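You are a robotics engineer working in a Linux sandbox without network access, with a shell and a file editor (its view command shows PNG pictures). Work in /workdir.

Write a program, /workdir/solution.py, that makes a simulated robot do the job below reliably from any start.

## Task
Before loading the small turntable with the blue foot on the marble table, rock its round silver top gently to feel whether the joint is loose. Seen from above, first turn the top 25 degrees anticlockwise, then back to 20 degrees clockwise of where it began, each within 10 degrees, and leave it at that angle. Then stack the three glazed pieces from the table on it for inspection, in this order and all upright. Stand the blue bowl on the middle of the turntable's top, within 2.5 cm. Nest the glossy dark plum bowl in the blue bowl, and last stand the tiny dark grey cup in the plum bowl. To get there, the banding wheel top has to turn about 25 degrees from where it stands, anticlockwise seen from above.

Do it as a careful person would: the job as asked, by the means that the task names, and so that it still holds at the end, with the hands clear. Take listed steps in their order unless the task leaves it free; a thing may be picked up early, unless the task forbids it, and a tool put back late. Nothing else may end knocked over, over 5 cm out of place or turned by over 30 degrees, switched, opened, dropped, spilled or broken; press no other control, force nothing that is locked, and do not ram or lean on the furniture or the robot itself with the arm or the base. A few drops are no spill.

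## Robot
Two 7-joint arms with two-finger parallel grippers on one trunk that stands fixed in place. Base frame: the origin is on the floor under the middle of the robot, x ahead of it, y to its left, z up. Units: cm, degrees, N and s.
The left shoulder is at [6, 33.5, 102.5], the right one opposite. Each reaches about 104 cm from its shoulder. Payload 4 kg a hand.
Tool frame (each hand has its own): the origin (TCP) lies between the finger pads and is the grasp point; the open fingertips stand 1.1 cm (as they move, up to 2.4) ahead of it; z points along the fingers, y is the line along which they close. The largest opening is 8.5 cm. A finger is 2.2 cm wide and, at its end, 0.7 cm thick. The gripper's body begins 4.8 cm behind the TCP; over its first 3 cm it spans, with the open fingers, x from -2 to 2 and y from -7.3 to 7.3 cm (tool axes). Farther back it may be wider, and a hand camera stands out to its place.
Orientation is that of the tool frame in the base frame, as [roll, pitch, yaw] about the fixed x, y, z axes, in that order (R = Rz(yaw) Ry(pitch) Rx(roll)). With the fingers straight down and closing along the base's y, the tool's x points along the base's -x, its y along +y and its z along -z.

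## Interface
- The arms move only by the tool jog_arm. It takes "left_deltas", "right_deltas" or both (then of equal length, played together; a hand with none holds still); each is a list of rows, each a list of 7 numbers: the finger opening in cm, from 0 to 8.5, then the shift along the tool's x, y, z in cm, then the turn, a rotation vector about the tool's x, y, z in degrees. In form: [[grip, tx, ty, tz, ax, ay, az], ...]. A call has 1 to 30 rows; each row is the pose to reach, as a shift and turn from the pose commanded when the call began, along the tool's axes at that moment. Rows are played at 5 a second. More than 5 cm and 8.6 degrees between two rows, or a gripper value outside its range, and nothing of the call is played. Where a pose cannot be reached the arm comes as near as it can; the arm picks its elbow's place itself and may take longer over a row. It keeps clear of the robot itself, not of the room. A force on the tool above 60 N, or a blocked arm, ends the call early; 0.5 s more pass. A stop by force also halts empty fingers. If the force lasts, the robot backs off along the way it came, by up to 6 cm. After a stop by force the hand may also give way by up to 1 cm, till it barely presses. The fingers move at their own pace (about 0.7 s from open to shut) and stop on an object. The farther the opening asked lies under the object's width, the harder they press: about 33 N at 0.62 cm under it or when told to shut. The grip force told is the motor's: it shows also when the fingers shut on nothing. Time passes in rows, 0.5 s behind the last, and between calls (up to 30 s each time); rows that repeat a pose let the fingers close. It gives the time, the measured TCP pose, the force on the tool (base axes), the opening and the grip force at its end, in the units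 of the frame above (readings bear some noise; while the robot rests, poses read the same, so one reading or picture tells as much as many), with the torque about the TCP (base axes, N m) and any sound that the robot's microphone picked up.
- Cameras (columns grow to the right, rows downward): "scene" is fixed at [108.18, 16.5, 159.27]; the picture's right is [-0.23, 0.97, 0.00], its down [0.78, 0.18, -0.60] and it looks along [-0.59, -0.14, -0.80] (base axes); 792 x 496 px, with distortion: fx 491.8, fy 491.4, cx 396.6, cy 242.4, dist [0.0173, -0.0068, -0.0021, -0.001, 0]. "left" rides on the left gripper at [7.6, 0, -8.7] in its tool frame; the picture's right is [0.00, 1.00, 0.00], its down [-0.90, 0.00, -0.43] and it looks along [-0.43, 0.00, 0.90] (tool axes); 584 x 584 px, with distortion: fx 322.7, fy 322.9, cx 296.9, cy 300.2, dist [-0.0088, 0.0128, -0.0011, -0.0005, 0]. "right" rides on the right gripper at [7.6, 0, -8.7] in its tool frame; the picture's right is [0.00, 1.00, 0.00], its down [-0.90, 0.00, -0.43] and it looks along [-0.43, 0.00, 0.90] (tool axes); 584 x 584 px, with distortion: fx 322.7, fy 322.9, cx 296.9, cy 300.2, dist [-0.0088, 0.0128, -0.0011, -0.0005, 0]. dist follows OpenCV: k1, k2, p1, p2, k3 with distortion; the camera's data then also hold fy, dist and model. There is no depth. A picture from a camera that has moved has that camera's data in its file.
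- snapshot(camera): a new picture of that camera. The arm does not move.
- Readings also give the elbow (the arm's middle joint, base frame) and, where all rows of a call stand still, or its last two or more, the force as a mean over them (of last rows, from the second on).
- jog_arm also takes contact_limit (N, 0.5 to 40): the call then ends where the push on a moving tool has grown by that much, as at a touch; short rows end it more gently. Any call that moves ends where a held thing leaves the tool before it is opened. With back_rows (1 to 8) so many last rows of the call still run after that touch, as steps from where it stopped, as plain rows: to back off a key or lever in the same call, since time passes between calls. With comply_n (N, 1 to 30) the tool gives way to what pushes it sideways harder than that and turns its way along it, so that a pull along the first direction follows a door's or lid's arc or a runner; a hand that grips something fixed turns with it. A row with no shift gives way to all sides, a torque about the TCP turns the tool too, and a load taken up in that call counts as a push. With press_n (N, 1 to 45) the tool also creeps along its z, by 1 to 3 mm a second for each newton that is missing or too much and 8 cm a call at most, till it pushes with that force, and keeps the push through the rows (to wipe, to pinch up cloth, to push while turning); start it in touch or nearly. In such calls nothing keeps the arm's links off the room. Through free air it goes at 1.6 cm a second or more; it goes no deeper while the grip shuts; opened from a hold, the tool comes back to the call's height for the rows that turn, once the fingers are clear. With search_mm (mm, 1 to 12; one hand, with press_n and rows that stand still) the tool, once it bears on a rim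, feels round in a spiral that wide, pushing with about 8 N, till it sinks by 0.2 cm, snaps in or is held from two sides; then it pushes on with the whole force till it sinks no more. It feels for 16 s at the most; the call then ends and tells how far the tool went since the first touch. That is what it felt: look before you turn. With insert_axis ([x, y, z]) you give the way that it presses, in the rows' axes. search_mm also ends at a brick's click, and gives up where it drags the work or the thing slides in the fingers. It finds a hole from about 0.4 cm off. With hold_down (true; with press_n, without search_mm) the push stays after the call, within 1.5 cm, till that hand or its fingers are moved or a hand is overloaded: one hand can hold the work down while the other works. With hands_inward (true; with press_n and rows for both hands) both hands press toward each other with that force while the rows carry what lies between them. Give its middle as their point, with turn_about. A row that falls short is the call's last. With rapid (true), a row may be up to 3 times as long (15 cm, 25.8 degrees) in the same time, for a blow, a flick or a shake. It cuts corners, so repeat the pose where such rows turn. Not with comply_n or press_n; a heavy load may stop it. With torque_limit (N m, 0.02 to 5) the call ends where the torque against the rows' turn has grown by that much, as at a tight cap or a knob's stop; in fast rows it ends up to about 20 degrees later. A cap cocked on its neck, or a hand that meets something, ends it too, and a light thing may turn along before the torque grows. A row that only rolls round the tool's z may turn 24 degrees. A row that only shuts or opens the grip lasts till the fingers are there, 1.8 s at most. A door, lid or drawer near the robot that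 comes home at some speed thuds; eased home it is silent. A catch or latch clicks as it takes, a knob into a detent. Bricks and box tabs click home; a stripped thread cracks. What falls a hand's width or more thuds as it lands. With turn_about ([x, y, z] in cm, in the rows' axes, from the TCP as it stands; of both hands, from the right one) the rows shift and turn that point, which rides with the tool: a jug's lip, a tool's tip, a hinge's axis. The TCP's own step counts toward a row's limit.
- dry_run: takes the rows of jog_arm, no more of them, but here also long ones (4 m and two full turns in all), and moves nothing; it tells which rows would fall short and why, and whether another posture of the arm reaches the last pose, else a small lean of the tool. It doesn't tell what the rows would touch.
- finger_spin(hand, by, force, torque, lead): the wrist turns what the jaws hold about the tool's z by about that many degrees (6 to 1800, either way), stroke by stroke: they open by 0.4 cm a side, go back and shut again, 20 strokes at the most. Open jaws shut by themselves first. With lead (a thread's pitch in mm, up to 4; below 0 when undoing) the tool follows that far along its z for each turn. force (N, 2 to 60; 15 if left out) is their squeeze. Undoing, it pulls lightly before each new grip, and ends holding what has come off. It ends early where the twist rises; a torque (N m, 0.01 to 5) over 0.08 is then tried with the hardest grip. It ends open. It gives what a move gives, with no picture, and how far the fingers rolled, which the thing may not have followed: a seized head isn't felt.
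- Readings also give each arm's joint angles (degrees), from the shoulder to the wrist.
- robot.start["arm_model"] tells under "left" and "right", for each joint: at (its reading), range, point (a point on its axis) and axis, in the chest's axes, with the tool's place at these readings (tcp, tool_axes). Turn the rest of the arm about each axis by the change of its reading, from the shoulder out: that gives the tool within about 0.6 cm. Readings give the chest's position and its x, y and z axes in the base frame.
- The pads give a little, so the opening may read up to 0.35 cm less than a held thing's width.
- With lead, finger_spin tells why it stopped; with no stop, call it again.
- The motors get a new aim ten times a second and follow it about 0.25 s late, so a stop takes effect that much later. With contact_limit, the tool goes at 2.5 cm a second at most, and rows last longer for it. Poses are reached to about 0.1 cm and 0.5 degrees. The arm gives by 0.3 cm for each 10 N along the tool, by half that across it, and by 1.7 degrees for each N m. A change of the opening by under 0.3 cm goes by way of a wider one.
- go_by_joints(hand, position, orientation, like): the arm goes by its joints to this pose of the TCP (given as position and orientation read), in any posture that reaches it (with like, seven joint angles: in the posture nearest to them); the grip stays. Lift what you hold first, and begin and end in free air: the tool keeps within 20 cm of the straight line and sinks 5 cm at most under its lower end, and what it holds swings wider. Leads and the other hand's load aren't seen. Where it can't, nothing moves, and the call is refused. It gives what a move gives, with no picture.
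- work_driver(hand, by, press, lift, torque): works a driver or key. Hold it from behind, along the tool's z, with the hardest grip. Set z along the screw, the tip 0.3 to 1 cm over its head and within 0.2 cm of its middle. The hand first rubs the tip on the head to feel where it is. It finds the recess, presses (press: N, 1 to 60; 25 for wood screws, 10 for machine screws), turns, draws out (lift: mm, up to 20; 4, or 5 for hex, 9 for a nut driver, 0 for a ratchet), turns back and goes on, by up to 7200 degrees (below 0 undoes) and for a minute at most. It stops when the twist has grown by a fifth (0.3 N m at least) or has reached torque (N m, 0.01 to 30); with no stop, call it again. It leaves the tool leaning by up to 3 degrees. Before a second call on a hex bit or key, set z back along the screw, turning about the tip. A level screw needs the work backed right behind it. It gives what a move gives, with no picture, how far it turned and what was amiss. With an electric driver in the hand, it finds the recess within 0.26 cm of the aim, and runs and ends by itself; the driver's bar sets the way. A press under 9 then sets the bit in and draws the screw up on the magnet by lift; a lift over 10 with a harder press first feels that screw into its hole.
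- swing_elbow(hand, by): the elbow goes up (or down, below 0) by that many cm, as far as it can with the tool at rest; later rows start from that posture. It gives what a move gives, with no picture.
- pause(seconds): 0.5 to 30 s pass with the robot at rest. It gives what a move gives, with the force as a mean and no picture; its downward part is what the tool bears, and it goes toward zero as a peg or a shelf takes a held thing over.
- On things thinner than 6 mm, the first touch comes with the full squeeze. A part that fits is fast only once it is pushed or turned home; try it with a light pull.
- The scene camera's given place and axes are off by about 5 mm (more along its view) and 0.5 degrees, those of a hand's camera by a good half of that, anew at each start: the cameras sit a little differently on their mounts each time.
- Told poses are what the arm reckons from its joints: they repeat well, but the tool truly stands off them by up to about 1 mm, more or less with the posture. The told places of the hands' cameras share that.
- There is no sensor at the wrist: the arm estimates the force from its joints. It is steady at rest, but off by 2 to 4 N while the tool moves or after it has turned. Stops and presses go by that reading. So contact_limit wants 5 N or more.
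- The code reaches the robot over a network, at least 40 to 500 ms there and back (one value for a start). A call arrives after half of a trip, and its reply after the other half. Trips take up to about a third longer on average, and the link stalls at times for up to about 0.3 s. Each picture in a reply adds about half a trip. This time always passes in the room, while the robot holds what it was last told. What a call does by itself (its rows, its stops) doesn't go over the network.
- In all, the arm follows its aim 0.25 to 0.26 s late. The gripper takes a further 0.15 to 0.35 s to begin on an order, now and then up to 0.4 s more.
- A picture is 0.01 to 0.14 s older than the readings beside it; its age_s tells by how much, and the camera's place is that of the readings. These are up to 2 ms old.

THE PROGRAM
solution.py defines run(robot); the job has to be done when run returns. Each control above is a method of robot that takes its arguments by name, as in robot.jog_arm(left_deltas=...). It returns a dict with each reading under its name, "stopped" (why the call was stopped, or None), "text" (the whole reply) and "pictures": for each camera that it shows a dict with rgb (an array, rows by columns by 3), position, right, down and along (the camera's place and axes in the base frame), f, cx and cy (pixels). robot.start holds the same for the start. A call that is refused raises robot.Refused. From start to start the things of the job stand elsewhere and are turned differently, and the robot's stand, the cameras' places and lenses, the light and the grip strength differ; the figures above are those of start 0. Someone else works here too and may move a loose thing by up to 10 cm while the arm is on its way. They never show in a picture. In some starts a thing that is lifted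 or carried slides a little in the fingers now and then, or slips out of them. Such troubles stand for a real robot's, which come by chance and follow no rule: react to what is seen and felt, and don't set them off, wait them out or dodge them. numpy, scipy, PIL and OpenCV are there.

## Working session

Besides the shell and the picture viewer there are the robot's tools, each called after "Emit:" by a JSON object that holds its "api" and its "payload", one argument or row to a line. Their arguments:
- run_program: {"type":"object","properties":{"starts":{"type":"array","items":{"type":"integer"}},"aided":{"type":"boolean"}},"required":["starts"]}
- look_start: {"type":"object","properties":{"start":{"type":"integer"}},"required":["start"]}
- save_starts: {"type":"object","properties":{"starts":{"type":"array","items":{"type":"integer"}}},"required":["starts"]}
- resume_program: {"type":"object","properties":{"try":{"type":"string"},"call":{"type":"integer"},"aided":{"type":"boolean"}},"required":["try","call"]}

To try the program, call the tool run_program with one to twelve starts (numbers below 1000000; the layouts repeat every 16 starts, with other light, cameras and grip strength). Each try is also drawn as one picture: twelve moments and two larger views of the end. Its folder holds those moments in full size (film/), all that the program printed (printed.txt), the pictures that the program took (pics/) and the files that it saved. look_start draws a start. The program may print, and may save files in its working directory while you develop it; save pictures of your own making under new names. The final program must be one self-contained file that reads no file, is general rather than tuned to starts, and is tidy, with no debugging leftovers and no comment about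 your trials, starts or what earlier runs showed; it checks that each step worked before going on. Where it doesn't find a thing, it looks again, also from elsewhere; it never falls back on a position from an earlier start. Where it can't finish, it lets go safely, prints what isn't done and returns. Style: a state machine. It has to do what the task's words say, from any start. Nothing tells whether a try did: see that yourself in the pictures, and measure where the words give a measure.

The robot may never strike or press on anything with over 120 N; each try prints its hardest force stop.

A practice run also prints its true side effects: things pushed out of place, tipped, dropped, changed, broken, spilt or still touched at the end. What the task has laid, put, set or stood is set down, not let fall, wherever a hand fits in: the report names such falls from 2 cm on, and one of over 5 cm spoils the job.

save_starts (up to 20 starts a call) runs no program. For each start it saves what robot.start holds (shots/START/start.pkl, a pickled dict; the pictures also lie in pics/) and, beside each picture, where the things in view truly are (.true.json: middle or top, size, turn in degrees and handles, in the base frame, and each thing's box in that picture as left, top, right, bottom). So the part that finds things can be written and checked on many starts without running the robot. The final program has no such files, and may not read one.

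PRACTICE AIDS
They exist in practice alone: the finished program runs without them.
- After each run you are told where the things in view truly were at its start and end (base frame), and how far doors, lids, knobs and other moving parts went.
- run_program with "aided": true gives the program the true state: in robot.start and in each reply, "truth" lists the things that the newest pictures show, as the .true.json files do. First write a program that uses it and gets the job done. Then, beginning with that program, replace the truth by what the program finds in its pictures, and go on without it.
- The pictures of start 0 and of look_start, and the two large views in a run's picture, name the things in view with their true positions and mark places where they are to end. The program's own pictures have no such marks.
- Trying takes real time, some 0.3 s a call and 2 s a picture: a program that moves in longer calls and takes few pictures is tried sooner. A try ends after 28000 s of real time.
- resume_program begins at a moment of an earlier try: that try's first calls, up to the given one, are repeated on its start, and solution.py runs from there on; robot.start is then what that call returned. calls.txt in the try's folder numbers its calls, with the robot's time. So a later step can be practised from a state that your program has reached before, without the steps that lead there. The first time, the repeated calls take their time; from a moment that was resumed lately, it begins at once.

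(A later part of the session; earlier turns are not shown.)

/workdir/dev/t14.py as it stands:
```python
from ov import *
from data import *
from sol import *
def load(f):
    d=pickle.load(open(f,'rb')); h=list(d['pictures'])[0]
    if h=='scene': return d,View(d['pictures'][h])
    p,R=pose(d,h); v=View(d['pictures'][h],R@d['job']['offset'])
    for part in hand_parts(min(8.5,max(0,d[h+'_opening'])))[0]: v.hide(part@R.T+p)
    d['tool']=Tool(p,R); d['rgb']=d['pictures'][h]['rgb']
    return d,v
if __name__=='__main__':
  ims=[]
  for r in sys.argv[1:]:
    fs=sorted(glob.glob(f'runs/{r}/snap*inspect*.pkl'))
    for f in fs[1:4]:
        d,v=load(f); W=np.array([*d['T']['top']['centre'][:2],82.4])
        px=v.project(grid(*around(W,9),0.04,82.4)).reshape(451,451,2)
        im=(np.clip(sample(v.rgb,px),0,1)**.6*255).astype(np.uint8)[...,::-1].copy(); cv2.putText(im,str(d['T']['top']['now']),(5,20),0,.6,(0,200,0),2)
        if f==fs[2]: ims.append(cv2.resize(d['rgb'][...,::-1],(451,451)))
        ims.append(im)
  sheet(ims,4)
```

```bash
cd /workdir; cat dev/p1_vision.py
```

```text
"""Rock the banding wheel, then stack the blue bowl, the plum bowl and the cup on it.

Units are cm, degrees and N. Places are in the base frame unless told otherwise.
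The file has four parts: shapes, seeing, moving, and the job's state machine.
"""
from collections import Counter, namedtuple
from enum import Enum, auto
from functools import lru_cache
from itertools import product

import cv2
import numpy as np
from scipy.ndimage import gaussian_filter1d
from scipy.spatial.transform import Rotation

# ---------------------------------------------------------------- shapes

UP = np.array([0.0, 0.0, 1.0])
TABLE_Z = 76.0
WORK_AREA = ((30.0, 102.0), (-58.0, 64.0))

WHEEL_RADIUS, WHEEL_HEIGHT = 9.0, 6.4
WHEEL_RINGS = (4.2, 6.8, WHEEL_RADIUS)

# Outer profiles, as (radius, height over the foot).
BOWL = np.array([(3.0, 0.0), (4.6, 1.4), (5.8, 2.7), (6.65, 4.3), (7.15, 6.1), (7.0, 6.3)])
PROFILE = {
    "blue": BOWL,
    "bowls": BOWL,  # The blue bowl, with or without the plum one in it.
    "plum": BOWL * 0.9,
    "cup": np.array([(1.7, 0.0), (2.15, 0.7), (2.33, 1.8), (2.3, 4.45), (2.2, 4.6)]),
    "fallen cup": np.array([(2.8, 0.0), (2.8, 2.4)]),  # Its rough bulk up to half its height, whichever way it lies.
}
PIECES = ("blue", "plum", "cup")
FLOOR = 0.6
WALL = 0.42
LYING_LEAN = 83.0  # Of the cup on its side.

Pose = namedtuple("Pose", "foot axis")


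def unit(vector):
    return vector / max(np.linalg.norm(vector), 1e-9)


def flat(vector):
    return np.array([vector[0], vector[1], 0.0])


def span(a, b):
    """Distance between two places, seen from above."""
    return float(np.hypot(a[0] - b[0], a[1] - b[1]))


def heading(degrees):
    return np.array([np.cos(np.radians(degrees)), np.sin(np.radians(degrees)), 0.0])


def tipped(toward, degrees):
    """The downward direction, tipped toward a bearing."""
    return heading(toward) * np.sin(np.radians(degrees)) - UP * np.cos(np.radians(degrees))


def bearing(vector):
    return float(np.degrees(np.arctan2(vector[1], vector[0])))


def wrap(degrees):
    return (degrees + 180.0) % 360.0 - 180.0


def turn(vector):
    return Rotation.from_rotvec(vector, degrees=True).as_matrix()


def swing(a, b):
    """The shortest rotation vector that takes direction a to direction b."""
    normal = np.cross(a, b)
    return unit(normal) * np.degrees(np.arctan2(np.linalg.norm(normal), a @ b))


def lean(axis):
    return float(np.degrees(np.arccos(np.clip(axis[2], -1.0, 1.0))))


def ramp(value, low, high):
    return np.clip((value - low) / (high - low), 0.0, 1.0)


def circle(radius, count, z=0.0):
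    angle = np.arange(count) * 2 * np.pi / count
    return np.c_[radius * np.cos(angle), radius * np.sin(angle), np.full(count, z)]


def grid(x_range, y_range, step, z):
    x, y = np.meshgrid(np.arange(x_range[0], x_range[1] + step / 2, step),
                       np.arange(y_range[0], y_range[1] + step / 2, step))
    return np.c_[x.ravel(), y.ravel(), np.full(x.size, z)]


def around(place, reach):
    return (place[0] - reach, place[0] + reach), (place[1] - reach, place[1] + reach)


def height(name):
    return PROFILE[name][-1, 1]


def radius(name):
    return PROFILE[name][:, 0].max()


def mouth(name, pose):
    return pose.foot + height(name) * pose.axis


def waist(name, pose):
    return pose.foot + height(name) / 2 * pose.axis


def floor(pose):
    return pose.foot + FLOOR * pose.axis


def resting(name, spot, axis):
    """The pose of a piece that stands or lies over a spot on the table."""
    return Pose(spot + height(name) / 2 * (UP - axis), axis)


def lying(toward):
    return tipped(toward, 180.0 - LYING_LEAN)


def fallen(pose):
    return lean(pose.axis) > 45.0


def placed(points, pose):
    return points @ turn(swing(UP, pose.axis)).T + pose.foot


def shell(name, count):
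    return np.vstack([circle(r, count, z) for r, z in PROFILE[name]])


def tip_reach(opening):
    """How far the fingertips stand ahead of the TCP; they swing on links."""
    return float(np.sqrt(5.7 ** 2 - (opening / 2 - 0.62) ** 2) - 3.3)


def hand_parts(opening):
    """The hand as eight-cornered blocks in the tool frame: (those ahead of its camera, the rest)."""
    def block(x, y, z, y_back=None):
        return np.array([(a, b, c) for c, ys in zip(z, (y, y_back or y)) for a in x for b in ys])

    gap, tip = opening / 2, tip_reach(opening)
    finger = [block((-1.1, 1.1), (gap, gap + 0.75), (tip, tip - 3.8)),
              block((-0.9, 0.9), (gap + 0.7, gap + 1.3), (tip - 0.6, tip - 3.8), (gap + 0.7, gap + 1.6)),
              block((-2.0, 2.0), (gap, gap + 3.0), (tip - 3.9, -7.8), (0.3, 5.2 + gap / 2))]
    front = finger + [part * [1, -1, 1] for part in finger]
    front.append(block((-2.0, 2.0), (-3.8, 3.8), (-4.8, -7.8)))
    back = [block((-3.8, 3.8), (-3.8, 3.8), (-7.8, -13.0)),
            block((-6.2, -3.5), (-2.0, 2.0), (-7.8, -13.0)),
            block((6.3, 10.2), (-2.2, 2.2), (-8.0, -13.0)),
            block((3.5, 8.8), (-4.7, 4.7), (-13.0, -18.0)),
            block((-4.4, 4.4), (-4.4, 4.4), (-13.0, -24.0)),
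            block((-5.0, 5.0), (-5.0, 5.0), (-24.0, -35.0))]
    return front, back


# ---------------------------------------------------------------- seeing

Fit = namedtuple("Fit", "pose support seen")
Smear = namedtuple("Smear", "grain known")

# How far a piece may stray from a guess: three shifts and three turns.
ON_A_LEVEL = (3.0, 3.0, 0.0, 0.0, 0.0, 0.0)
IN_A_BOWL = (0.3, 0.3, 0.2, 8.0, 8.0, 0.0)
BOWL_IN_HAND = (0.8, 0.1, 0.6, 4.0, 4.0, 4.0)
CUP_IN_HAND = (0.1, 0.05, 0.8, 0.0, 2.0, 0.0)

CUP_MATCH = 0.83  # The least correlation between the cup's model and a picture.
SMEAR_RADII = np.arange(1.0, 6.2, 0.1)


class View:
    """A white-balanced picture, its camera, and a mask of what the robot hides in it."""

    def __init__(self, picture, shift=0.0):
        self.place = np.asarray(picture["position"], float) + shift
        self.axes = np.array([picture["right"], picture["down"], picture["along"]], float)
        self.focal = np.array([picture["f"], picture.get("fy", picture["f"])])
        self.middle = np.array([picture["cx"], picture["cy"]])
        self.dist = np.asarray(picture.get("dist", np.zeros(5)), float)
        rgb = cv2.GaussianBlur(np.asarray(picture["rgb"], np.float32), (0, 0), 0.7)
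        pixels = rgb[::4, ::4].reshape(-1, 3)
        level = pixels.min(axis=1)
        self.rgb = rgb / np.maximum(np.median(pixels[level >= 0.8 * np.percentile(level, 95)], axis=0), 1)
        self.visible = np.ones(rgb.shape[:2], np.float32)

    def depth(self, points):
        return (points - self.place) @ self.axes[2]

    def project(self, points):
        local = (points - self.place) @ self.axes.T
        xy = np.clip(local[..., :2] / np.maximum(local[..., 2:], 0.3), -8, 8)
        x, y = np.clip(xy[..., 0], -1.2, 1.2), np.clip(xy[..., 1], -1.2, 1.2)
        k1, k2, p1, p2, k3 = self.dist
        r2 = x * x + y * y
        skew = np.stack([2 * p1 * x * y + p2 * (r2 + 2 * x * x), p1 * (r2 + 2 * y * y) + 2 * p2 * x * y], -1)
        return (xy * (1 + r2 * (k1 + r2 * (k2 + r2 * k3)))[..., None] + skew) * self.focal + self.middle

    def hide(self, points, margin=2):
        """Mask the convex body that these points span."""
        if self.depth(points).min() > 0.5:
            hull = cv2.convexHull(np.rint(self.project(points)).astype(np.int32))
            cv2.fillConvexPoly(self.visible, hull, 0.0)
            cv2.polylines(self.visible, [hull], True, 0.0, 2 * margin + 1)

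    def likeness(self, name):
        """For each pixel, from 0 to 1, how much it looks like the named stuff."""
        r, g, b = cv2.split(self.rgb)
        if name == "blue":
            return ramp((b - r) / (b + r + 0.1), 0.06, 0.26) * ramp(b - g, 0.0, 0.03)
        if name == "plum":
            return ramp((r - g) / (r + g + 0.06), 0.12, 0.36) * ramp((g - b) / (abs(r - g) + 0.01), 0.36, 0.18)
        if name == "bowls":
            return np.minimum(self.likeness("blue") + self.likeness("plum"), 1.0)
        if "cup" in name:
            shade = ramp(g, 0.42, 0.12) if name == "cup" else ramp(g, 0.55, 0.38)  # The inside is the darker.
            return (shade * ramp((g - b + 0.005) / (g + b + 0.03), 0.07, 0.14)
                    * ramp((r - g) / (r + g + 0.06), 0.36, 0.26) * ramp(r - g, -0.03, -0.005))
        if name == "clay":
            return (ramp((r - b) / (r + b + 0.1), 0.07, 0.13) * ramp(b, 0.25, 0.35)
                    * ramp((r - g) / (abs(r - b) + 0.01), 0.42, 0.52))
        if name == "pale":
            return ramp(b, 0.22, 0.38) * ramp(abs(r - b) / (r + b + 0.1), 0.13, 0.08)
        return ramp(np.maximum(r, b), 0.7, 0.3)

    def tabletop(self):
        """A mask of the table with all that stands on it: the hull of the largest pale patch."""
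        pale = ((self.likeness("pale") * self.visible > 0.5) & (self.rgb.min(axis=2) > 0.6)).astype(np.uint8)
        pale = cv2.morphologyEx(pale, cv2.MORPH_OPEN, np.ones((5, 5), np.uint8))
        patches, _ = cv2.findContours(pale, cv2.RETR_EXTERNAL, cv2.CHAIN_APPROX_SIMPLE)
        mask = np.zeros_like(self.visible)
        if patches:
            cv2.fillConvexPoly(mask, cv2.convexHull(max(patches, key=cv2.contourArea)), 1.0)
        return mask

    def at(self, image, points):
        """The image's values where these points appear."""
        return sample(image, self.project(np.atleast_2d(points))[None])[0]


def sample(image, pixels):
    """The image's values at a two-dimensional array of pixel places; zero outside it."""
    return cv2.remap(image, np.ascontiguousarray(pixels, np.float32), None, cv2.INTER_LINEAR)


def outline(view, points, count):
    """Evenly spaced points on the outline of a convex body, and their outward normals in the picture."""
    pixels = view.project(points)
    order = cv2.convexHull(pixels.astype(np.float32), returnPoints=False).ravel()
    order = np.append(order, order[0])
    sides = np.diff(pixels[order], axis=0)
    lengths = np.linalg.norm(sides, axis=1) + 1e-9
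    ends = np.append(0.0, np.cumsum(lengths))
    at = (np.arange(count) + 0.5) * ends[-1] / count
    side = np.searchsorted(ends, at) - 1
    along = np.stack([np.interp(at, ends, points[order, k]) for k in range(3)], axis=1)
    return along, sides[side, ::-1] * [1, -1] / lengths[side, None]


def find_edges(view, likeness, points, normals, reach):
    """Per outline point: how many pixels outward the stuff ends, whether that is clear, whether in view."""
    steps = np.arange(-reach - 4, reach + 5)
    pixels = view.project(points)[:, None] + steps[None, :, None] * normals[:, None]
    visible = cv2.erode(sample(view.visible, pixels), np.ones((1, 7), np.uint8)) > 0.99
    kernel = np.array([[1, 1, 1, 1, 0, -1, -1, -1, -1]], np.float32) / 4
    drop = cv2.filter2D(sample(likeness, pixels), -1, kernel, borderType=cv2.BORDER_REPLICATE) * visible
    best = 4 + np.argmax((drop * (1 - 0.3 * abs(steps) / reach))[:, 4:-4], axis=1)
    rows = np.arange(len(points))
    window = best[:, None] + np.arange(-3, 4)
    slope = np.linalg.norm(np.gradient(sample(view.rgb, pixels), axis=1), axis=2)
    weight = slope[rows[:, None], window] ** 3 + 1e-12
    offsets = (weight * steps[window]).sum(axis=1) / weight.sum(axis=1)
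    return offsets, drop[rows, best] > 0.3, visible[:, reach + 4]


def robust_step(slopes, offsets, scale, prior, so_far):
    """A Gauss-Newton step that ignores outliers; prior is how far each value may stray from its start."""
    step = np.zeros(len(prior))
    stiffness = 1.0 / (np.square(prior) + 1e-8)
    for _ in range(6):
        trust = 0.1 / (1 + ((offsets - slopes @ step) / scale) ** 2) ** 2
        step = np.linalg.solve(slopes.T @ (slopes * trust[:, None]) + np.diag(stiffness),
                               slopes.T @ (trust * offsets) - stiffness * so_far)
    return step


def fit_outline(view, stuff, model, prior, reach):
    """Fit a model to the edges of the stuff in the picture, from up to reach cm off.

    model(values) gives outline points, their normals and how they move per unit of each value. The
    result is the values, the share of the visible outline that lies on an edge, and the visible share.
    """
    values = np.zeros(len(prior))
    likeness = view.likeness(stuff)
    for share in (1.0, 1.0, 0.6, 0.4, 0.25, 0.15, 0.1, 0.0, 0.0):
        points, normals, motions = model(values)
        if len(points) < 8:
            return values, 0.0, 0.0
        per_cm = view.focal[0] / max(view.depth(points).mean(), 5.0)
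        wide = int(max(5, share * reach * per_cm))
        offsets, clear, visible = find_edges(view, likeness, points, normals, wide)
        slopes = np.stack([((view.project(points + 0.01 * motion) - view.project(points)) * normals).sum(1)
                           for motion in motions], axis=1) / 0.01
        values = values + robust_step(slopes[clear], offsets[clear], 0.5 * wide, prior, values)
    on_edge = clear & visible & (abs(offsets) < max(2.0, 0.14 * per_cm))
    return values, on_edge.sum() / max(visible.sum(), 1), visible.mean()


def fit_piece(view, name, guess, prior=ON_A_LEVEL, pivot=None, frame=np.eye(3), reach=1.5):
    """Refine a piece's pose by its rim; its glossy flank mirrors the table and gives no true edge.

    prior tells how far the piece may have shifted along the frame's axes and turned about them.
    """
    body = shell(name, 72)
    pivot = mouth(name, guess) if pivot is None else pivot

    def pose_of(values):
        rotation = turn(frame @ values[3:])
        return Pose(pivot + frame @ values[:3] + rotation @ (guess.foot - pivot), rotation @ guess.axis)

    def model(values):
        pose = pose_of(values)
        points, normals = outline(view, placed(body, pose), 140)
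        on_rim = (points - mouth(name, pose)) @ pose.axis > -0.4
        points, normals = points[on_rim], normals[on_rim]
        return points, normals, [*frame.T, *(np.radians(np.cross(axis, points - pivot)) for axis in frame.T)]

    values, support, seen = fit_outline(view, name, model, prior, reach)
    return Fit(pose_of(values), support, seen)


def mean_at(view, image, places, pattern):
    """For each place, the image's mean over the visible points of a pattern laid around it."""
    pixels = view.project(places[:, None] + pattern)
    seen = sample(view.visible, pixels).mean(axis=1)
    return sample(image * view.visible, pixels).mean(axis=1) / np.maximum(seen, 0.6)


def peaks(places, scores, least, apart):
    """Up to five well separated places of the highest scores, the best first."""
    found = []
    while len(found) < 5 and scores.max(initial=0.0) > least:
        found.append(places[np.argmax(scores)])
        scores = scores * (np.linalg.norm(places - found[-1], axis=1) > apart)
    return found


def spot_piece(view, name, area, z):
    """Places at height z where the piece may stand: its colour lies within its top, and not around that."""
    size, top = radius(name), height(name)
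    likeness = view.likeness(name)
    feet = grid(*area, 0.6 if "cup" in name else 1.0, z)
    feet = feet[mean_at(view, likeness, feet, circle(0.5 * size, 5, top)) > 0.3]
    if not len(feet):
        return []
    within = mean_at(view, likeness, feet, np.vstack([circle(0.7 * size, 14, top), circle(0.35 * size, 7, top)]))
    scores = within - mean_at(view, likeness, feet, circle(size + 0.8, 20, top))
    if "cup" in name:
        ground = np.maximum.reduce([view.likeness(stuff) for stuff in ("pale", "blue", "plum")])
        scores *= ramp(mean_at(view, ground, feet, circle(size + 1.8, 16)), 0.2, 0.5)
    return peaks(feet, scores, 0.4, size)


def match_cup(view, guess):
    """Shift a pose of the cup along the table till its grey body and its dark mouth best match the picture."""
    step, half, margin = 0.125, 31, 16
    middle = waist("cup", guess)
    centre, scale = view.project(middle), step * view.focal[0] / view.depth(middle)
    ticks = np.arange(-half - margin, half + margin + 1) * scale
    pixels = centre + np.stack(np.meshgrid(ticks, ticks), axis=-1)
    r, g, b = cv2.split(cv2.morphologyEx(sample(view.rgb, pixels), cv2.MORPH_OPEN, np.ones((5, 5), np.uint8)))
    darkness = -np.log(g + 0.05) * sample(view.visible, pixels) * (r < 1.8 * g + 0.01) * (b < 1.3 * r + 0.01)
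    parts = [(shell("cup", 24) * [0.94, 0.94, 1.0], 1.0 if fallen(guess) else 0.6)]
    if guess.axis @ (view.place - mouth("cup", guess)) > 0.0:
        parts.append((circle(2.0, 24, height("cup")), 1.6))
    model = np.zeros((2 * half + 1, 2 * half + 1), np.float32)
    for points, shade in parts:
        corners = (view.project(placed(points, guess)) - centre) / scale + half
        cv2.fillConvexPoly(model, cv2.convexHull(np.rint(16 * corners).astype(np.int32)), shade, shift=4)
    _, score, _, best = cv2.minMaxLoc(cv2.matchTemplate(darkness, model, cv2.TM_CCOEFF_NORMED))
    ray = middle + step * (np.array(best) - margin) @ view.axes[:2] - view.place
    shift = view.place + ray * (middle[2] - view.place[2]) / ray[2] - middle
    return Fit(Pose(guess.foot + shift, guess.axis), score, 1.0)


def cup_at(views, spot):
    """How the cup rests near a spot on the table, judged by all these pictures: upright, lying or upside down."""
    axes = [UP, *map(lying, range(0, 360, 10)), tipped(0.0, 0.1)]
    options = [[match_cup(view, resting("cup", spot, axis)) for view in views] for axis in axes]
    return max(max(options, key=lambda fits: sum(fit.support ** 5 for fit in fits)), key=lambda fit: fit.support)


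def find_piece(view, name, area, z):
    """The pose of the piece at height z within the area, or None. Only the cup is found when fallen over."""
    spots = spot_piece(view, name, area, z)
    if name == "cup":
        fits = (cup_at([view], spot) for spot in spots + spot_piece(view, "fallen cup", area, z))
        return next((fit.pose for fit in fits if fit.support > CUP_MATCH), None)
    fits = (fit_piece(view, name, Pose(spot, UP), reach=2.0) for spot in spots)
    return next((fit.pose for fit in fits if fit.support > 0.6 and fit.seen > 0.4), None)


def find_nested_cup(view, seat):
    """The pose of the cup that stands near a seat in the plum bowl, by its bright lip, or None."""
    green = np.log(view.rgb[..., 1] + 0.05)
    bright = cv2.GaussianBlur(cv2.morphologyEx(green, cv2.MORPH_TOPHAT, np.ones((11, 11), np.uint8)), (0, 0), 1.0)
    lip = circle(radius("cup") - WALL / 2, 48, height("cup"))
    pose = Pose(seat, UP)
    for reach, step, sway in ((3.0, 0.15, 0.3), (0.2, 0.04, 0.1)):
        options = []
        for axis in map(unit, grid(*around(pose.axis, sway), sway / 2, 1.0)):
            feet = grid(*around(mouth("cup", pose) - height("cup") * axis, reach), step, seat[2])
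            response = mean_at(view, np.sqrt(bright), feet, placed(lip, Pose(0.0, axis)))
            options.append((response.max(), Pose(feet[np.argmax(response)], axis)))
        pose = max(options, key=lambda option: option[0])[1]
    return pose if np.mean(view.at(bright, placed(lip, pose)) > 0.45) > 0.8 else None


def find_stack(view, wheel):
    """The poses of the pieces that stand on the wheel and in one another, from the bottom up."""
    blue = find_piece(view, "bowls", around(wheel, WHEEL_RADIUS), wheel[2])
    fit = blue and fit_piece(view, "plum", Pose(floor(blue), UP), IN_A_BOWL)
    plum = fit and fit.support > 0.6 and fit.pose
    cup = plum and find_nested_cup(view, floor(plum))
    return {name: pose for name, pose in zip(PIECES, (blue, plum, cup)) if pose}


def fit_rings(view, guess, reach):
    """The middle of the wheel's top by its edge and its turned rings, within reach of a guess, or None."""
    grey = np.log(view.rgb[..., 0] + 0.1)
    lines = ramp(cv2.morphologyEx(grey, cv2.MORPH_BLACKHAT, np.ones((5, 5), np.uint8)), 0.005, 0.05)
    lines *= cv2.erode(view.rgb.min(axis=2), np.ones((3, 3), np.uint8)) > 0.15
    rings = np.vstack([circle(r, int(12 * r)) for r in WHEEL_RINGS])
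    places = grid(*around(guess, reach), 0.12, guess[2])
    response = mean_at(view, lines, places, rings)
    if response.max() - np.median(response) < 0.12:
        return None
    places = grid(*around(places[np.argmax(response)], 0.2), 0.025, guess[2])
    return places[np.argmax(mean_at(view, cv2.GaussianBlur(lines, (0, 0), 1.0), places, rings))]


def spot_wheel(view, area, z, loaded):
    """Places at height z where the wheel's top may be: a smear of clay amid a pale disc, or its load."""
    if loaded:
        return spot_piece(view, "bowls", area, z)
    places = grid(*area, 1.0, z)
    smear = mean_at(view, view.likeness("clay"), places, np.vstack([circle(0.7, 5), circle(1.8, 9)]))
    disc = mean_at(view, view.likeness("pale"), places, circle(7.2, 20))
    return peaks(places, smear * disc ** 2, 0.1, WHEEL_RADIUS)


def find_wheel(view, area, z, loaded):
    """The middle of the wheel's top within the area, or None."""
    middles = (fit_rings(view, place, 3.0) for place in spot_wheel(view, area, z, loaded))
    return next((middle for middle in middles if middle is not None), None)


def read_smear(view, middle):
    """The grain of the clay smear and where it is in view, each by radius and by bearing in degrees."""
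    pixels = view.project(middle + np.array([circle(r, 360) for r in SMEAR_RADII]))
    known = (sample(view.visible, pixels) > 0.99).astype(float)
    grain = sample(cv2.GaussianBlur(view.rgb[..., 0] - view.rgb[..., 2], (0, 0), 1.0), pixels) * known
    for _ in range(2):
        grain -= known * gaussian_filter1d(grain, 6, mode="wrap") / gaussian_filter1d(known + 1e-6, 6, mode="wrap")
    return Smear(grain, known)


def smear_lobe(smear):
    """The bearing in which the smear reaches out from under a bowl."""
    return int(np.argmax(gaussian_filter1d(np.square(smear.grain[SMEAR_RADII > 3.5]).sum(axis=0), 20, mode="wrap")))


def smear_turn(before, now):
    """How far the smear has turned anticlockwise between two readings, or None where that is not clear."""
    def overlap(a, b):
        spectrum = np.conj(np.fft.rfft(a, axis=1)) * np.fft.rfft(b, axis=1)
        return np.fft.irfft(SMEAR_RADII @ spectrum)

    (a, a_known), (b, b_known) = before, now
    match = overlap(a, b) / np.sqrt(np.abs(overlap(a * a, b_known) * overlap(a_known, b * b)) + 1e-9)
    best = int(np.argmax(match))
    rival = match[abs(wrap(np.arange(360) - best)) > 8].max()
    return wrap(best) if match[best] > rival + 0.24 else None


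def camera_offset(view, position, rotation, opening):
    """Where a hand camera truly sits against its told place (tool axes), judged by its fingertips."""
    gap, tip = opening / 2, tip_reach(opening)
    edge = [(0.75 + x, tip - 0.3 + z) for x, z, _ in circle(0.3, 12)[:4]] + [(1.05, tip - 3.7)]
    pad = np.array([(side * x, y, z) for (x, z), y, side in product(edge, (gap, gap + 0.73), (1, -1))])

    def model(offset):
        parts = [outline(view, (pad * [1, side, 1] - offset) @ rotation.T + position, 110) for side in (1, -1)]
        points, normals = (np.concatenate(part) for part in zip(*parts))
        local = (points - position) @ rotation + offset
        free = (local[:, 2] > tip - 0.6) | ((local[:, 0] < -0.9) & (local[:, 2] > tip - 2.8))
        return points[free], normals[free], list(-rotation.T)

    offset, support, _ = fit_outline(view, "dark", model, [0.4, 0.4, 0.4], 0.7)
    return offset, support
```

```bash
cd /workdir; ls runs/017_start211 | head -50; cut -c1-220 runs/017_start211/log.txt | head -150; cat dev/trace.py
```

```text
calls.txt
film
film.png
log.txt
pics
printed.txt
snap002_scene_findwheel-cup.pkl
snap004_left_findwheel-cup.pkl
snap006_left_inspect-blue.pkl
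snap007_scene_findpiece-cup.pkl
snap009_left_findpiece-cup.pkl
snap013_left_findpiece-cup.pkl
snap016_left_studyfallencup-cup.pkl
snap019_left_studyfallencup-cup.pkl
snap021_left_studyfallencup-cup.pkl
snap026_left_approach-cup.pkl
snap028_left_pickup-cup.pkl
snap031_left_lift-cup.pkl
snap033_left_lift-cup.pkl
snap037_left_inspect-blue.pkl
snap038_scene_findpiece-cup.pkl
snap040_left_findpiece-cup.pkl
snap042_left_findpiece-cup.pkl
snap044_left_findpiece-cup.pkl
snap046_left_studyfallencup-cup.pkl
snap048_left_studyfallencup-cup.pkl
snap051_left_studyfallencup-cup.pkl
snap055_left_approach-cup.pkl
snap063_left_inspect-blue.pkl
snap064_scene_findpiece-cup.pkl
snap066_left_findpiece-cup.pkl
snap068_left_findpiece-cup.pkl
snap070_left_findpiece-cup.pkl
snap072_left_studyfallencup-cup.pkl
snap074_left_studyfallencup-cup.pkl
snap077_left_studyfallencup-cup.pkl
snap081_left_approach-cup.pkl
snap084_left_pickup-cup.pkl
snap087_left_lift-cup.pkl
snap089_left_lift-cup.pkl
snap092_left_setdown-cup.pkl
snap094_left_setdown-cup.pkl
snap100_scene_findpiece-cup.pkl
snap102_left_findpiece-cup.pkl
snap105_left_approach-cup.pkl
snap107_left_pickup-cup.pkl
snap110_left_lift-cup.pkl
snap112_left_lift-cup.pkl
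snap115_left_setdown-cup.pkl
snap117_left_setdown-cup.pkl
FIND_WHEEL cup
  1 jog_ l t=174.7 P=[40.03,36.01,110.04] o=8.52 F=[2.6,-1.0,-0.2] J6,7=[83.7,135.6] top=131.8 blue=([55.0,6.2,85.6],-152.0,0) plum=([55.0,6.1,85.9],-151.0,0) cup=([67.3,14.4,78.2],-13.0,83) 
  2 snap s t=174.7 
  3 jog_ l t=178.4 P=[45.96,7.36,109.92] o=8.52 F=[4.8,0.3,-0.8] J6,7=[75.7,112.7] wheel=([55.0,6.0,78.1],90.0,0) 
  4 snap l t=178.4 
INSPECT cup
  5 jog_ l t=180.5 P=[48.93,5.41,98.01] o=8.52 F=[3.7,-0.8,0.3] J6,7=[60.8,101.2] 
  6 snap l t=180.5 
    > read_wheel [54.91  5.99 82.4 ] angle 0.0 true 41.8 blue@[54.8   6.19 85.55] lean 0.0 err [-0.2  -0.01 -0.05] true 0 | plum@[54.76  6.02 86.06] lean 2.8 err [-0.24 -0.08  0.16] true 0
FIND_PIECE cup
  7 snap s t=180.5 
  8 jog_ l t=183.0 P=[46.3,3.6,110.0] o=8.52 F=[2.7,-0.2,0.2] J6,7=[77.7,112.2] 
  9 snap l t=183.0 
  10 jog_ l t=188.6 P=[53.13,11.19,110.08] o=8.52 F=[-0.7,-0.4,-1.0] J6,7=[78.4,40.5] 
  11 jog_ l t=193.6 P=[61.34,20.28,109.94] o=8.52 F=[-0.8,-0.4,-0.9] J6,7=[105.7,-58.4] 
  12 jog_ l t=195.2 P=[62.44,21.36,110.01] o=8.52 F=[0.2,-3.2,-1.5] J6,7=[111.9,-73.3] 
  13 snap l t=195.2 
STUDY_FALLEN_CUP cup
  14 jog_ l t=200.6 P=[63.96,13.23,102.0] o=8.52 F=[0.6,1.5,-0.9] J6,7=[99.5,19.8] 
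  15 jog_ l t=203.8 P=[64.67,9.43,97.93] o=8.52 F=[1.4,-2.1,1.6] J6,7=[102.7,65.2] 
  16 snap l t=203.8 
  17 jog_ l t=209.0 P=[66.89,16.42,97.97] o=8.52 F=[-0.9,0.0,0.5] J6,7=[95.9,-26.3] 
  18 jog_ l t=212.2 P=[67.86,19.68,97.99] o=8.52 F=[1.1,-3.6,-1.1] J6,7=[101.2,-70.6] 
  19 snap l t=212.2 
  20 jog_ l t=216.2 P=[63.56,19.11,98.03] o=8.52 F=[1.7,-0.7,-2.4] J6,7=[56.6,-123.8] 
  21 snap l t=216.2 
APPROACH cup
    > grasp left 7.0 cam -100 tip 40 inward -100 roll 101 stretch 65.0 fit FSTAND_ASIDE room 2.7 risk 0.0000 0.0s cup@[67.33 14.54 78.3 ] lean 83.0 err [0.03 0.14 0.1 ] true 83
  22 jog_ l t=221.5 P=[66.46,23.41,96.45] o=7.03 F=[-2.3,-1.0,-0.9] J6,7=[70.4,-19.8] 
  23 jog_ l t=226.5 P=[69.62,28.09,94.7] o=7.03 F=[1.1,-1.9,-2.4] J6,7=[93.2,91.0] 
  24 jog_ l t=227.5 P=[69.73,28.35,94.62] o=7.03 F=[0.2,-0.1,0.4] J6,7=[96.2,96.9] 
  25 jog_ l t=231.2 P=[68.06,18.69,83.09] o=7.03 F=[-1.5,1.3,4.0] J6,7=[71.5,94.4] 
  26 snap l t=231.2 
    > follow_piece True cup@[67.21 14.56 78.3 ] lean 83.0 err [-0.09  0.16  0.1 ] true 83
PICK_UP cup
  27 jog_ l t=235.8 P=[67.36,15.61,79.18] o=7.03 F=[0.6,-5.7,-4.5] J6,7=[65.8,94.2] 
  28 snap l t=235.8 
    > follow_piece True cup@[67.35 14.66 78.3 ] lean 83.0 err [0.05 0.26 0.1 ] true 83
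  29 jog_ l t=237.5 P=[67.37,15.59,79.23] o=4.75 F=[0.3,-5.7,-3.3] J6,7=[66.1,94.2] cup=([67.1,14.4,78.2],-12.0,83) 
  30 jog_ l t=239.8 P=[67.36,15.56,81.25] o=3.96 F=[0.3,-4.4,-2.7] J6,7=[67.4,93.3] cup=([67.5,16.0,78.5],-15.0,89) 
LIFT cup
  31 snap l t=239.8 cup=([67.5,16.0,78.4],-15.0,89) 
    > read_hold [ 1.65 -0.15  3.  ] cup@[67.34 14.63 80.32] lean 83.0 err [-0.16 -1.37  1.92] true 89
  32 jog_ l t=243.2 P=[67.41,15.6,96.96] o=3.96 F=[0.0,-3.4,-3.3] J6,7=[82.6,86.7] cup=([67.5,16.1,94.2],-15.0,89) 
  33 snap l t=243.2 cup=([67.5,16.1,94.1],-15.0,89) 
    > read_hold [ 1.65 -0.15  3.  ] cup@[67.39 14.67 96.03] lean 83.0 err [-0.11 -1.43  1.93] true 89
CARRY cup
  34 jog_ l t=245.9 P=[63.55,17.82,97.09] o=3.79 F=[2.0,-2.5,-2.9] J6,7=[65.8,91.8] cup=([69.3,34.0,78.7],-22.0,54) stopped in row 10 (left hand): the held thing left the tool; the commanded pose is now the
!! SNAG carry Snag('the left arm did not get where it should: stopped in row 10 (left hand): the held thing left the tool; the commanded pose is now the measured one')
RECOVER cup
  35 jog_ l t=247.5 P=[63.56,17.9,97.0] o=5.81 F=[0.9,-2.3,-3.2] J6,7=[65.6,91.4] cup=([69.5,35.7,78.2],4.0,83) 
INSPECT cup
  36 jog_ l t=251.5 P=[48.92,5.09,98.12] o=8.47 F=[2.7,-2.1,-2.2] J6,7=[63.7,96.5] 
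  37 snap l t=251.5 
    > read_wheel [55.    6.03 82.4 ] angle None true 41.8 blue@[54.87  6.22 85.55] lean 0.0 err [-0.13  0.02 -0.05] true 0 | plum@[54.85  6.05 86.05] lean 2.7 err [-0.15 -0.05  0.15] true 0
FIND_PIECE cup
  38 snap s t=251.5 
  39 jog_ l t=254.1 P=[46.24,3.52,109.93] o=8.47 F=[2.6,-5.4,-1.4] J6,7=[77.4,111.3] 
  40 snap l t=254.1 
  41 jog_ l t=255.7 P=[43.21,5.41,110.0] o=8.47 F=[4.5,-3.2,-1.2] J6,7=[75.8,111.4] 
  42 snap l t=255.7 
  43 jog_ l t=259.9 P=[62.47,32.57,109.92] o=8.47 F=[1.0,-2.4,-2.7] J6,7=[80.6,116.2] 
  44 snap l t=259.9 
STUDY_FALLEN_CUP cup
  45 jog_ l t=262.0 P=[64.64,32.11,98.02] o=8.47 F=[2.8,-2.8,-3.1] J6,7=[65.2,107.8] 
  46 snap l t=262.0 
  47 jog_ l t=265.9 P=[69.22,30.19,98.04] o=8.47 F=[1.3,-3.4,-3.9] J6,7=[103.1,63.6] 
  48 snap l t=265.9 
  49 jog_ l t=271.3 P=[69.07,37.75,97.98] o=8.47 F=[1.4,-4.8,-1.7] J6,7=[96.8,-28.6] 
  50 jog_ l t=274.5 P=[68.87,41.4,97.95] o=8.47 F=[1.2,-5.3,-4.2] J6,7=[101.6,-71.8] 
  51 snap l t=274.5 
APPROACH cup
    > grasp left 7.0 cam -80 tip 30 inward -80 roll 97 stretch 63.4 fit FSTAND_ASIDE room 21.0 risk 0.0881 0.0s cup@[69.44 35.77 78.3 ] lean 83.0 err [-0.06  0.07  0.1 ] true 83
  52 jog_ l t=279.8 P=[68.05,44.47,95.54] o=7.01 F=[-0.9,-2.9,-2.0] J6,7=[88.3,53.1] 
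  53 jog_ l t=282.2 P=[67.73,45.44,94.84] o=7.01 F=[0.6,-4.2,-2.5] J6,7=[86.4,89.8] 
  54 jog_ l t=285.0 P=[68.88,38.99,83.53] o=7.01 F=[0.7,-1.8,-3.6] J6,7=[67.7,87.1] 
  55 snap l t=285.0 
    > follow_piece True cup@[69.44 35.77 78.3 ] lean 83.0 err [-0.06  0.07  0.1 ] true 83
PICK_UP cup
  56 jog_ l t=286.9 P=[69.02,38.83,83.16] o=7.01 F=[0.7,-0.9,2.4] J6,7=[65.6,86.6] stopped in row 6 (left hand): the force on the tool changed by as much as was asked; the c
  57 jog_ l t=288.4 P=[69.0,38.76,83.15] o=7.01 F=[-2.3,1.1,3.4] J6,7=[65.7,86.7] stopped in row 4 (left hand): the force on the tool changed by as much as was asked; the c
  58 jog_ l t=289.9 P=[69.05,38.73,83.13] o=7.01 F=[-1.7,-1.9,3.7] J6,7=[66.2,87.1] stopped in row 5 (left hand): the force on the tool changed by as much as was asked; the c
!! SNAG pick_up Snag('the left hand met something sooner than it should')
RECOVER cup
  59 jog_ l t=292.3 P=[68.73,40.23,85.57] o=7.01 F=[0.2,0.2,-0.2] J6,7=[70.9,87.5] 
  60 jog_ l t=294.3 P=[67.63,46.67,96.91] o=7.01 F=[0.8,1.3,-1.5] J6,7=[90.4,90.2] 
INSPECT cup
  61 jog_ l t=299.3 P=[49.48,6.22,98.11] o=8.47 F=[1.5,1.7,0.3] J6,7=[63.4,95.1] 
  62 jog_ l t=300.1 P=[48.98,5.14,97.98] o=8.47 F=[2.3,-0.4,-1.0] J6,7=[65.1,95.4] 
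  63 snap l t=300.1 
    > read_wheel [54.99  6.06 82.4 ] angle None true 41.8 blue@[54.85  6.24 85.55] lean 0.0 err [-0.15  0.04 -0.05] true 0 | plum@[54.84  6.06 86.07] lean 2.6 err [-0.16 -0.04  0.17] true 0
FIND_PIECE cup
  64 snap s t=300.1 
  65 jog_ l t=302.4 P=[46.26,3.53,110.01] o=8.47 F=[1.8,0.0,-0.9] J6,7=[79.1,109.3] 
  66 snap l t=302.4 
  67 jog_ l t=304.0 P=[43.68,5.37,109.99] o=8.47 F=[1.3,-2.2,0.1] J6,7=[77.1,109.0] 
  68 snap l t=304.0 
  69 jog_ l t=308.1 P=[63.1,31.92,109.95] o=8.47 F=[0.4,-1.0,-1.5] J6,7=[82.4,115.6] 
  70 snap l t=308.1 
STUDY_FALLEN_CUP cup
  71 jog_ l t=310.2 P=[64.61,32.22,97.99] o=8.47 F=[1.8,-1.6,0.1] J6,7=[67.1,105.5] 
  72 snap l t=310.2 
  73 jog_ l t=314.2 P=[69.34,30.1,98.04] o=8.47 F=[0.3,0.3,0.4] J6,7=[104.4,63.2] 
  74 snap l t=314.2 
  75 jog_ l t=319.5 P=[69.05,37.78,98.03] o=8.47 F=[0.1,-0.4,-1.4] J6,7=[96.7,-29.5] 
  76 jog_ l t=322.7 P=[68.93,41.37,98.04] o=8.47 F=[-0.7,-0.6,-1.1] J6,7=[101.8,-73.1] 
  77 snap l t=322.7 
APPROACH cup
    > grasp left 7.0 cam -80 tip 30 inward -80 roll 97 stretch 63.4 fit FSTAND_ASIDE room 20.9 risk 0.0748 0.0s cup@[69.43 35.77 78.3 ] lean 83.0 err [-0.07  0.07  0.1 ] true 83
  78 jog_ l t=328.0 P=[68.04,44.45,95.52] o=7.01 F=[-0.2,0.4,0.4] J6,7=[88.3,51.6] 
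  79 jog_ l t=330.4 P=[67.76,45.37,94.81] o=7.01 F=[0.7,-0.1,0.3] J6,7=[86.6,87.6] 
  80 jog_ l t=333.2 P=[68.74,39.12,83.56] o=7.01 F=[0.8,-0.3,0.5] J6,7=[68.4,84.8] 
  81 snap l t=333.2 
    > follow_piece True cup@[69.43 35.77 78.3 ] lean 83.0 err [-0.07  0.07  0.1 ] true 83
PICK_UP cup
  82 jog_ l t=335.1 P=[68.93,38.59,82.86] o=7.01 F=[-0.3,0.4,0.5] J6,7=[66.3,84.5] stopped in row 6 (left hand): the force on the tool changed by as much as was asked; the c
  83 jog_ l t=338.1 P=[69.23,36.7,79.35] o=7.01 F=[-2.2,0.6,1.2] J6,7=[63.3,84.0] 
  84 snap l t=338.1 
    > follow_piece True cup@[69.41 35.89 78.3 ] lean 83.0 err [-0.09  0.19  0.1 ] true 83
  85 jog_ l t=340.1 P=[69.2,36.75,79.33] o=4.75 F=[-0.9,0.2,-1.5] J6,7=[63.9,84.2] cup=([69.4,35.7,78.2],4.0,82) 
  86 jog_ l t=342.0 P=[69.2,36.77,81.3] o=4.75 F=[-1.8,0.8,-3.4] J6,7=[65.6,83.7] cup=([69.4,35.7,80.2],4.0,82) 
LIFT cup
  87 snap l t=342.0 
    > read_hold [ 2.08 -0.08  2.72] cup@[69.41 35.91 80.27] lean 83.0 err [0.01 0.21 0.07] true 82
  88 jog_ l t=345.5 P=[69.1,36.71,97.11] o=4.75 F=[-0.1,3.2,-0.4] J6,7=[83.1,80.2] cup=([69.3,35.7,96.0],2.0,78) 
  89 snap l t=345.5 
    > read_hold [ 2.08 -0.08  2.72] cup@[69.31 35.86 96.08] lean 82.9 err [0.01 0.16 0.08] true 78
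CARRY cup
  90 jog_ l t=350.7 P=[57.45,35.58,96.98] o=4.75 F=[0.1,-0.3,-1.4] J6,7=[56.9,51.6] cup=([58.0,36.0,95.7],-65.0,10) 
  91 jog_ l t=352.5 P=[55.41,35.28,97.05] o=4.75 F=[1.6,0.3,-2.0] J6,7=[68.7,44.7] cup=([56.0,36.0,95.9],-69.0,5) 
SET_DOWN cup
  92 snap l t=352.5 
    > read_hold [ 2.08 -0.08  2.72] cup@[56.04 35.94 96.05] lean 0.2 err [ 0.04 -0.06  0.15] true 5
  93 jog_ l t=357.5 P=[55.43,35.35,82.28] o=4.75 F=[1.5,0.3,-1.8] J6,7=[69.1,19.0] cup=([56.0,36.1,81.1],-69.0,5) 
  94 snap l t=357.5 
    > read_hold [ 2.08 -0.08  2.72] cup@[56.06 36.01 81.28] lean 0.2 err [ 0.06 -0.09  0.18] true 5
  95 jog_ l t=362.6 P=[55.37,35.37,79.69] o=4.75 F=[-0.2,-1.1,-0.6] J6,7=[69.8,14.9] cup=([56.0,36.1,78.5],-69.0,6) 
  96 jog_ l t=364.6 P=[55.37,35.34,79.53] o=4.75 F=[-0.3,-0.8,0.0] J6,7=[69.3,15.2] cup=([55.9,36.0,78.4],-69.0,1) stopped in row 7 (left hand): the force on the tool changed by as much as was asked; the c
  97 jog_ l t=366.2 P=[55.43,35.29,79.55] o=5.83 F=[-0.1,-0.3,-0.3] J6,7=[69.3,15.3] cup=([56.0,36.0,78.3],-69.0,0) 
  98 jog_ l t=368.6 P=[53.83,33.4,81.43] o=5.83 F=[0.9,-1.1,-4.3] J6,7=[70.6,15.9] 
  99 jog_ l t=371.8 P=[40.95,17.59,97.0] o=5.83 F=[-0.7,0.3,1.9] J6,7=[90.7,27.0] 
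FIND_PIECE cup
  100 snap s t=371.8 
  101 jog_ l t=374.9 P=[48.69,33.59,109.99] o=8.52 F=[-2.0,-2.2,-1.2] J6,7=[70.3,117.8] 
  102 snap l t=374.9 
APPROACH cup
    > grasp left 7.0 cam -105 tip 0 inward 0 roll 108 stretch 50.7 fit True room 11.9 risk 0.0000 0.1s cup@[55.98 36.18 78.3 ] lean 0.0 err [-0.02  0.18  0.  ] true 0
  103 jog_ l t=377.9 P=[55.96,36.2,95.21] o=7.03 F=[-2.8,1.5,-0.9] J6,7=[69.1,91.6] 
  104 jog_ l t=380.3 P=[55.96,36.1,84.69] o=7.03 F=[-0.4,-1.1,-0.5] J6,7=[54.9,86.2] 
  105 snap l t=380.3 


# ======== development tracing (not part of the final program)
import pickle as _pk, time as _time, traceback as _tb
np.set_printoptions(precision=2, suppress=True, linewidth=250)
_LOG = open('log.txt', 'w'); _T = {}; _J = []
def _log(*a): print(*a, file=_LOG, flush=True)
def _things(T):
    T = T['things'] if isinstance(T, dict) else T
    o = {}
    for t in T:
        if t['name'] == 'banding wheel top': o['top'] = t
        if t['name'] == 'banding wheel': o['wheel'] = t
        if t['name'] == 'glazed cup' and 'centre' in t: o['cup'] = t
        if t['name'] == 'glazed bowl' and 'centre' in t: o['blue' if max(t['size']) > 14 else 'plum'] = t
    return o
class _Spy:
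    def __init__(s, r): s.r = r; s.start = r.start; s.Refused = r.Refused; s.n = 0; s.last = dict(r.start); s.seen = {}
    def __getattr__(s, c):
        def f(**k):
            s.n += 1
            rep = getattr(s.r, c)(**k); s.last.update(rep); l = s.last
            if rep.get('truth'): _T.update(_things(rep['truth']))
            h = 'left' if 'left_deltas' in k or k.get('camera') == 'left' or k.get('hand') == 'left' else 'right'
            o = f"  {s.n} {c[:4]} {k.get('camera', h)[0]} t={l['time_s']}"
            if c != 'snapshot':
                o += f" P={l[h+'_position']} o={l[h+'_opening']} F={l[h+'_contact_force']} J6,7={l[h+'_joint angles'][5:]}"
            for n, t in _T.items():
                v = t.get('now') if n == 'top' else (t['centre'], t.get('yaw'), t.get('tilt'))
                if s.seen.get(n) != v: o += f" {n}={v}"
                s.seen[n] = v
            _log(o.replace(', ', ','), (rep.get('stopped') or '')[:90])
            if c == 'snapshot':
                j = _J[0]
                _pk.dump({**l, 'pictures': {k['camera']: rep['pictures'][k['camera']]}, 'T': dict(_T), 'job': dict(wheel=j.wheel, piece=j.piece, held=j.held and tuple(j.held), offset=j.arm.camera_offset,
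                    stack={a: tuple(b) for a, b in j.stack.items()}, loose={a: tuple(b) for a, b in j.loose.items()})}, open(f"snap{s.n:03d}_{k['camera']}_{_J[1]}-{j.piece}.pkl", 'wb'))
            return rep
        return f
def _err(n, p):
    c = p.foot + p.axis * height(n) / 2
    return f"{n}@{c} lean {lean(p.axis):.1f}" + (f" err {c - _T[n]['centre']} true {_T[n]['tilt']}" if n in _T else '')
def _wrap(name, after):
    g = getattr(Job, name)
    def f(self, *a):
        if name.upper() in State.__members__: _J[1] = name.replace('_', ''); _log(name.upper(), self.piece)
        try: r = g(self, *a)
        except Exception as e:
            if name.upper() in State.__members__: _log('!! SNAG', name, repr(e))
            raise
        if after: _log('    >', name, after(self, r))
        return r
    setattr(Job, name, f)
for _s in State: _wrap(_s.name.lower(), None)
_wrap('read_wheel', lambda j, r: f"{j.wheel} angle {j.angle}" + (f" true {_T['top']['now'] - 90:.1f} " if 'top' in _T else ' ') + ' | '.join(_err(n, p) for n, p in j.stack.items()))
_wrap('read_hold', lambda j, r: f"{j.held.foot} " + _err(j.piece, pose_in_base(j.held, j.arm.tool)))
_wrap('read_seat', lambda j, r: f"{r} {j.seat()}")
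_wrap('follow_piece', lambda j, r: f"{r} " + _err(j.piece, j.loose[j.piece]))
_cg = choose_grasp
def choose_grasp(arms, name, pose, cyl, clutter, z):
    t = _time.process_time(); g = _cg(arms, name, pose, cyl, clutter, z)
    if g:
        pts = to_base(hand_points(g.jaws.ready), g.tool); b, tip = attitude(g.tool.rotation)
        _log(f"    > grasp {g.arm.name} {g.jaws.ready} cam {b:.0f} tip {np.linalg.norm(tip):.0f} inward {bearing(pose.foot - g.tool.position):.0f} roll {g.arm.roll(g.tool):.0f} stretch {np.linalg.norm(g.arm.to_wrist(g.tool)):.1f} fit {g.use is Use.STACK or "F" + g.use.name} room {clearance(pts, cyl):.1f} risk {clutter.risk(pts):.4f} {_time.process_time() - t:.1f}s", _err(name, pose))
    return g
def run(robot):
    j = Job(_Spy(robot)); _J[:] = [j, '']
    try: j.run()
    except Exception: _log(_tb.format_exc()); raise
    _log('END', j.undone(), {n: (t['centre'], t.get('tilt'), t.get('now')) for n, t in _T.items()})
```

```bash
cd /workdir; cat dev/t21.py; cat dev/t23.py; python dev/t21.py 017_start211/snap044 017_start211/snap055 017_start211/snap064 017_start211/snap081 017_start211/snap084 017_start211/snap100
```

```text
from t14 import *
ims=[]
for f in sys.argv[1:]:
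    d,v=load(glob.glob('runs/'+f+'*')[0])
    im=cv2.resize((np.clip(v.rgb,0,1)**.6*255)[...,::-1].astype(np.uint8),(450,450)); cv2.putText(im,f,(4,16),0,.5,(0,160,0),2); ims.append(im)
sheet(ims,3 if len(ims) in (3,5,6,9) else 4)
from t14 import *
ims=[]
for a in sys.argv[1:]:
    r,n=a.split(':'); fs=sorted(glob.glob(f'runs/{r}/snap*findpiece-{n}.pkl'))[:2]
    (d0,v0),(d1,v1)=load(fs[0]),load(fs[1])
    for h in ('left','right'): Arm(None,d0,h).hide_in(v0)
    nxt=pickle.load(open(sorted(glob.glob(f'runs/{r}/snap*approach-{n}.pkl'))[0],'rb'))
    cup=nxt['job']['loose'].get('cup'); C=Clutter([v0,v1],d1["job"]["wheel"],cup and Pose(*cup))
    for v,m in C.maps:
        im=(np.clip(v.rgb,0,1)**.6*255)[...,::-1]*(1-.35*m[...,None]*[1,0,1])*(0.6+.4*v.visible[...,None]); im=im.astype(np.uint8)
        ims.append(cv2.resize(im,(int(im.shape[1]*340/im.shape[0]),340)))
rows=[np.hstack(ims[i:i+2]) for i in range(0,len(ims),2)]
sheet(rows,2)
```

View /workdir/v/m.png

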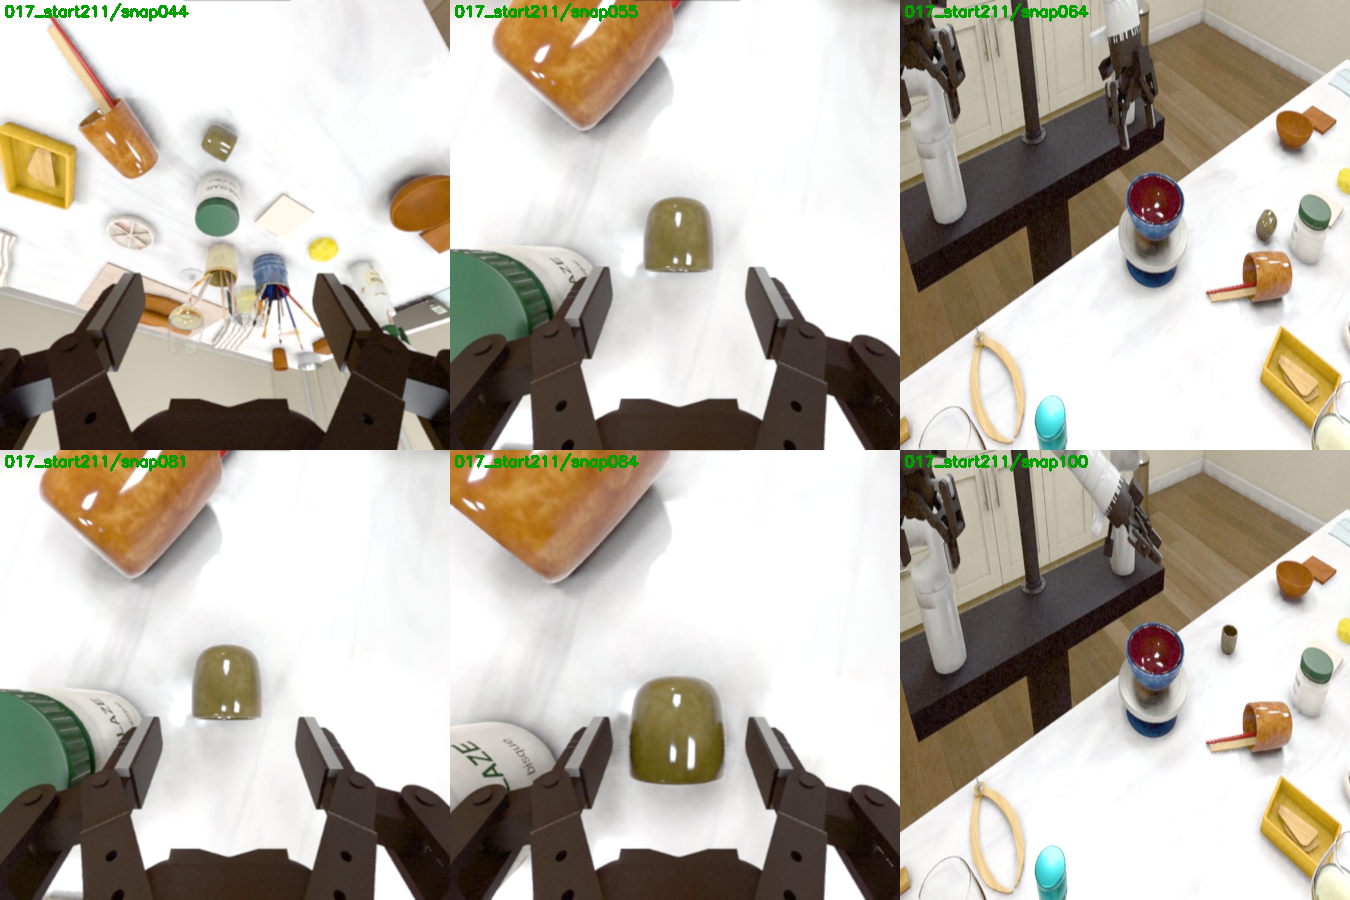

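```bash
cd /workdir; python dev/t21.py 017_start211/snap007 017_start211/snap013 017_start211/snap016 017_start211/snap019 017_start211/snap021 017_start211/snap026 017_start211/snap028 017_start211/snap031 017_start211/snap033 017_start211/snap037 017_start211/snap038 017_start211/snap040
```

```text
(no output)
```

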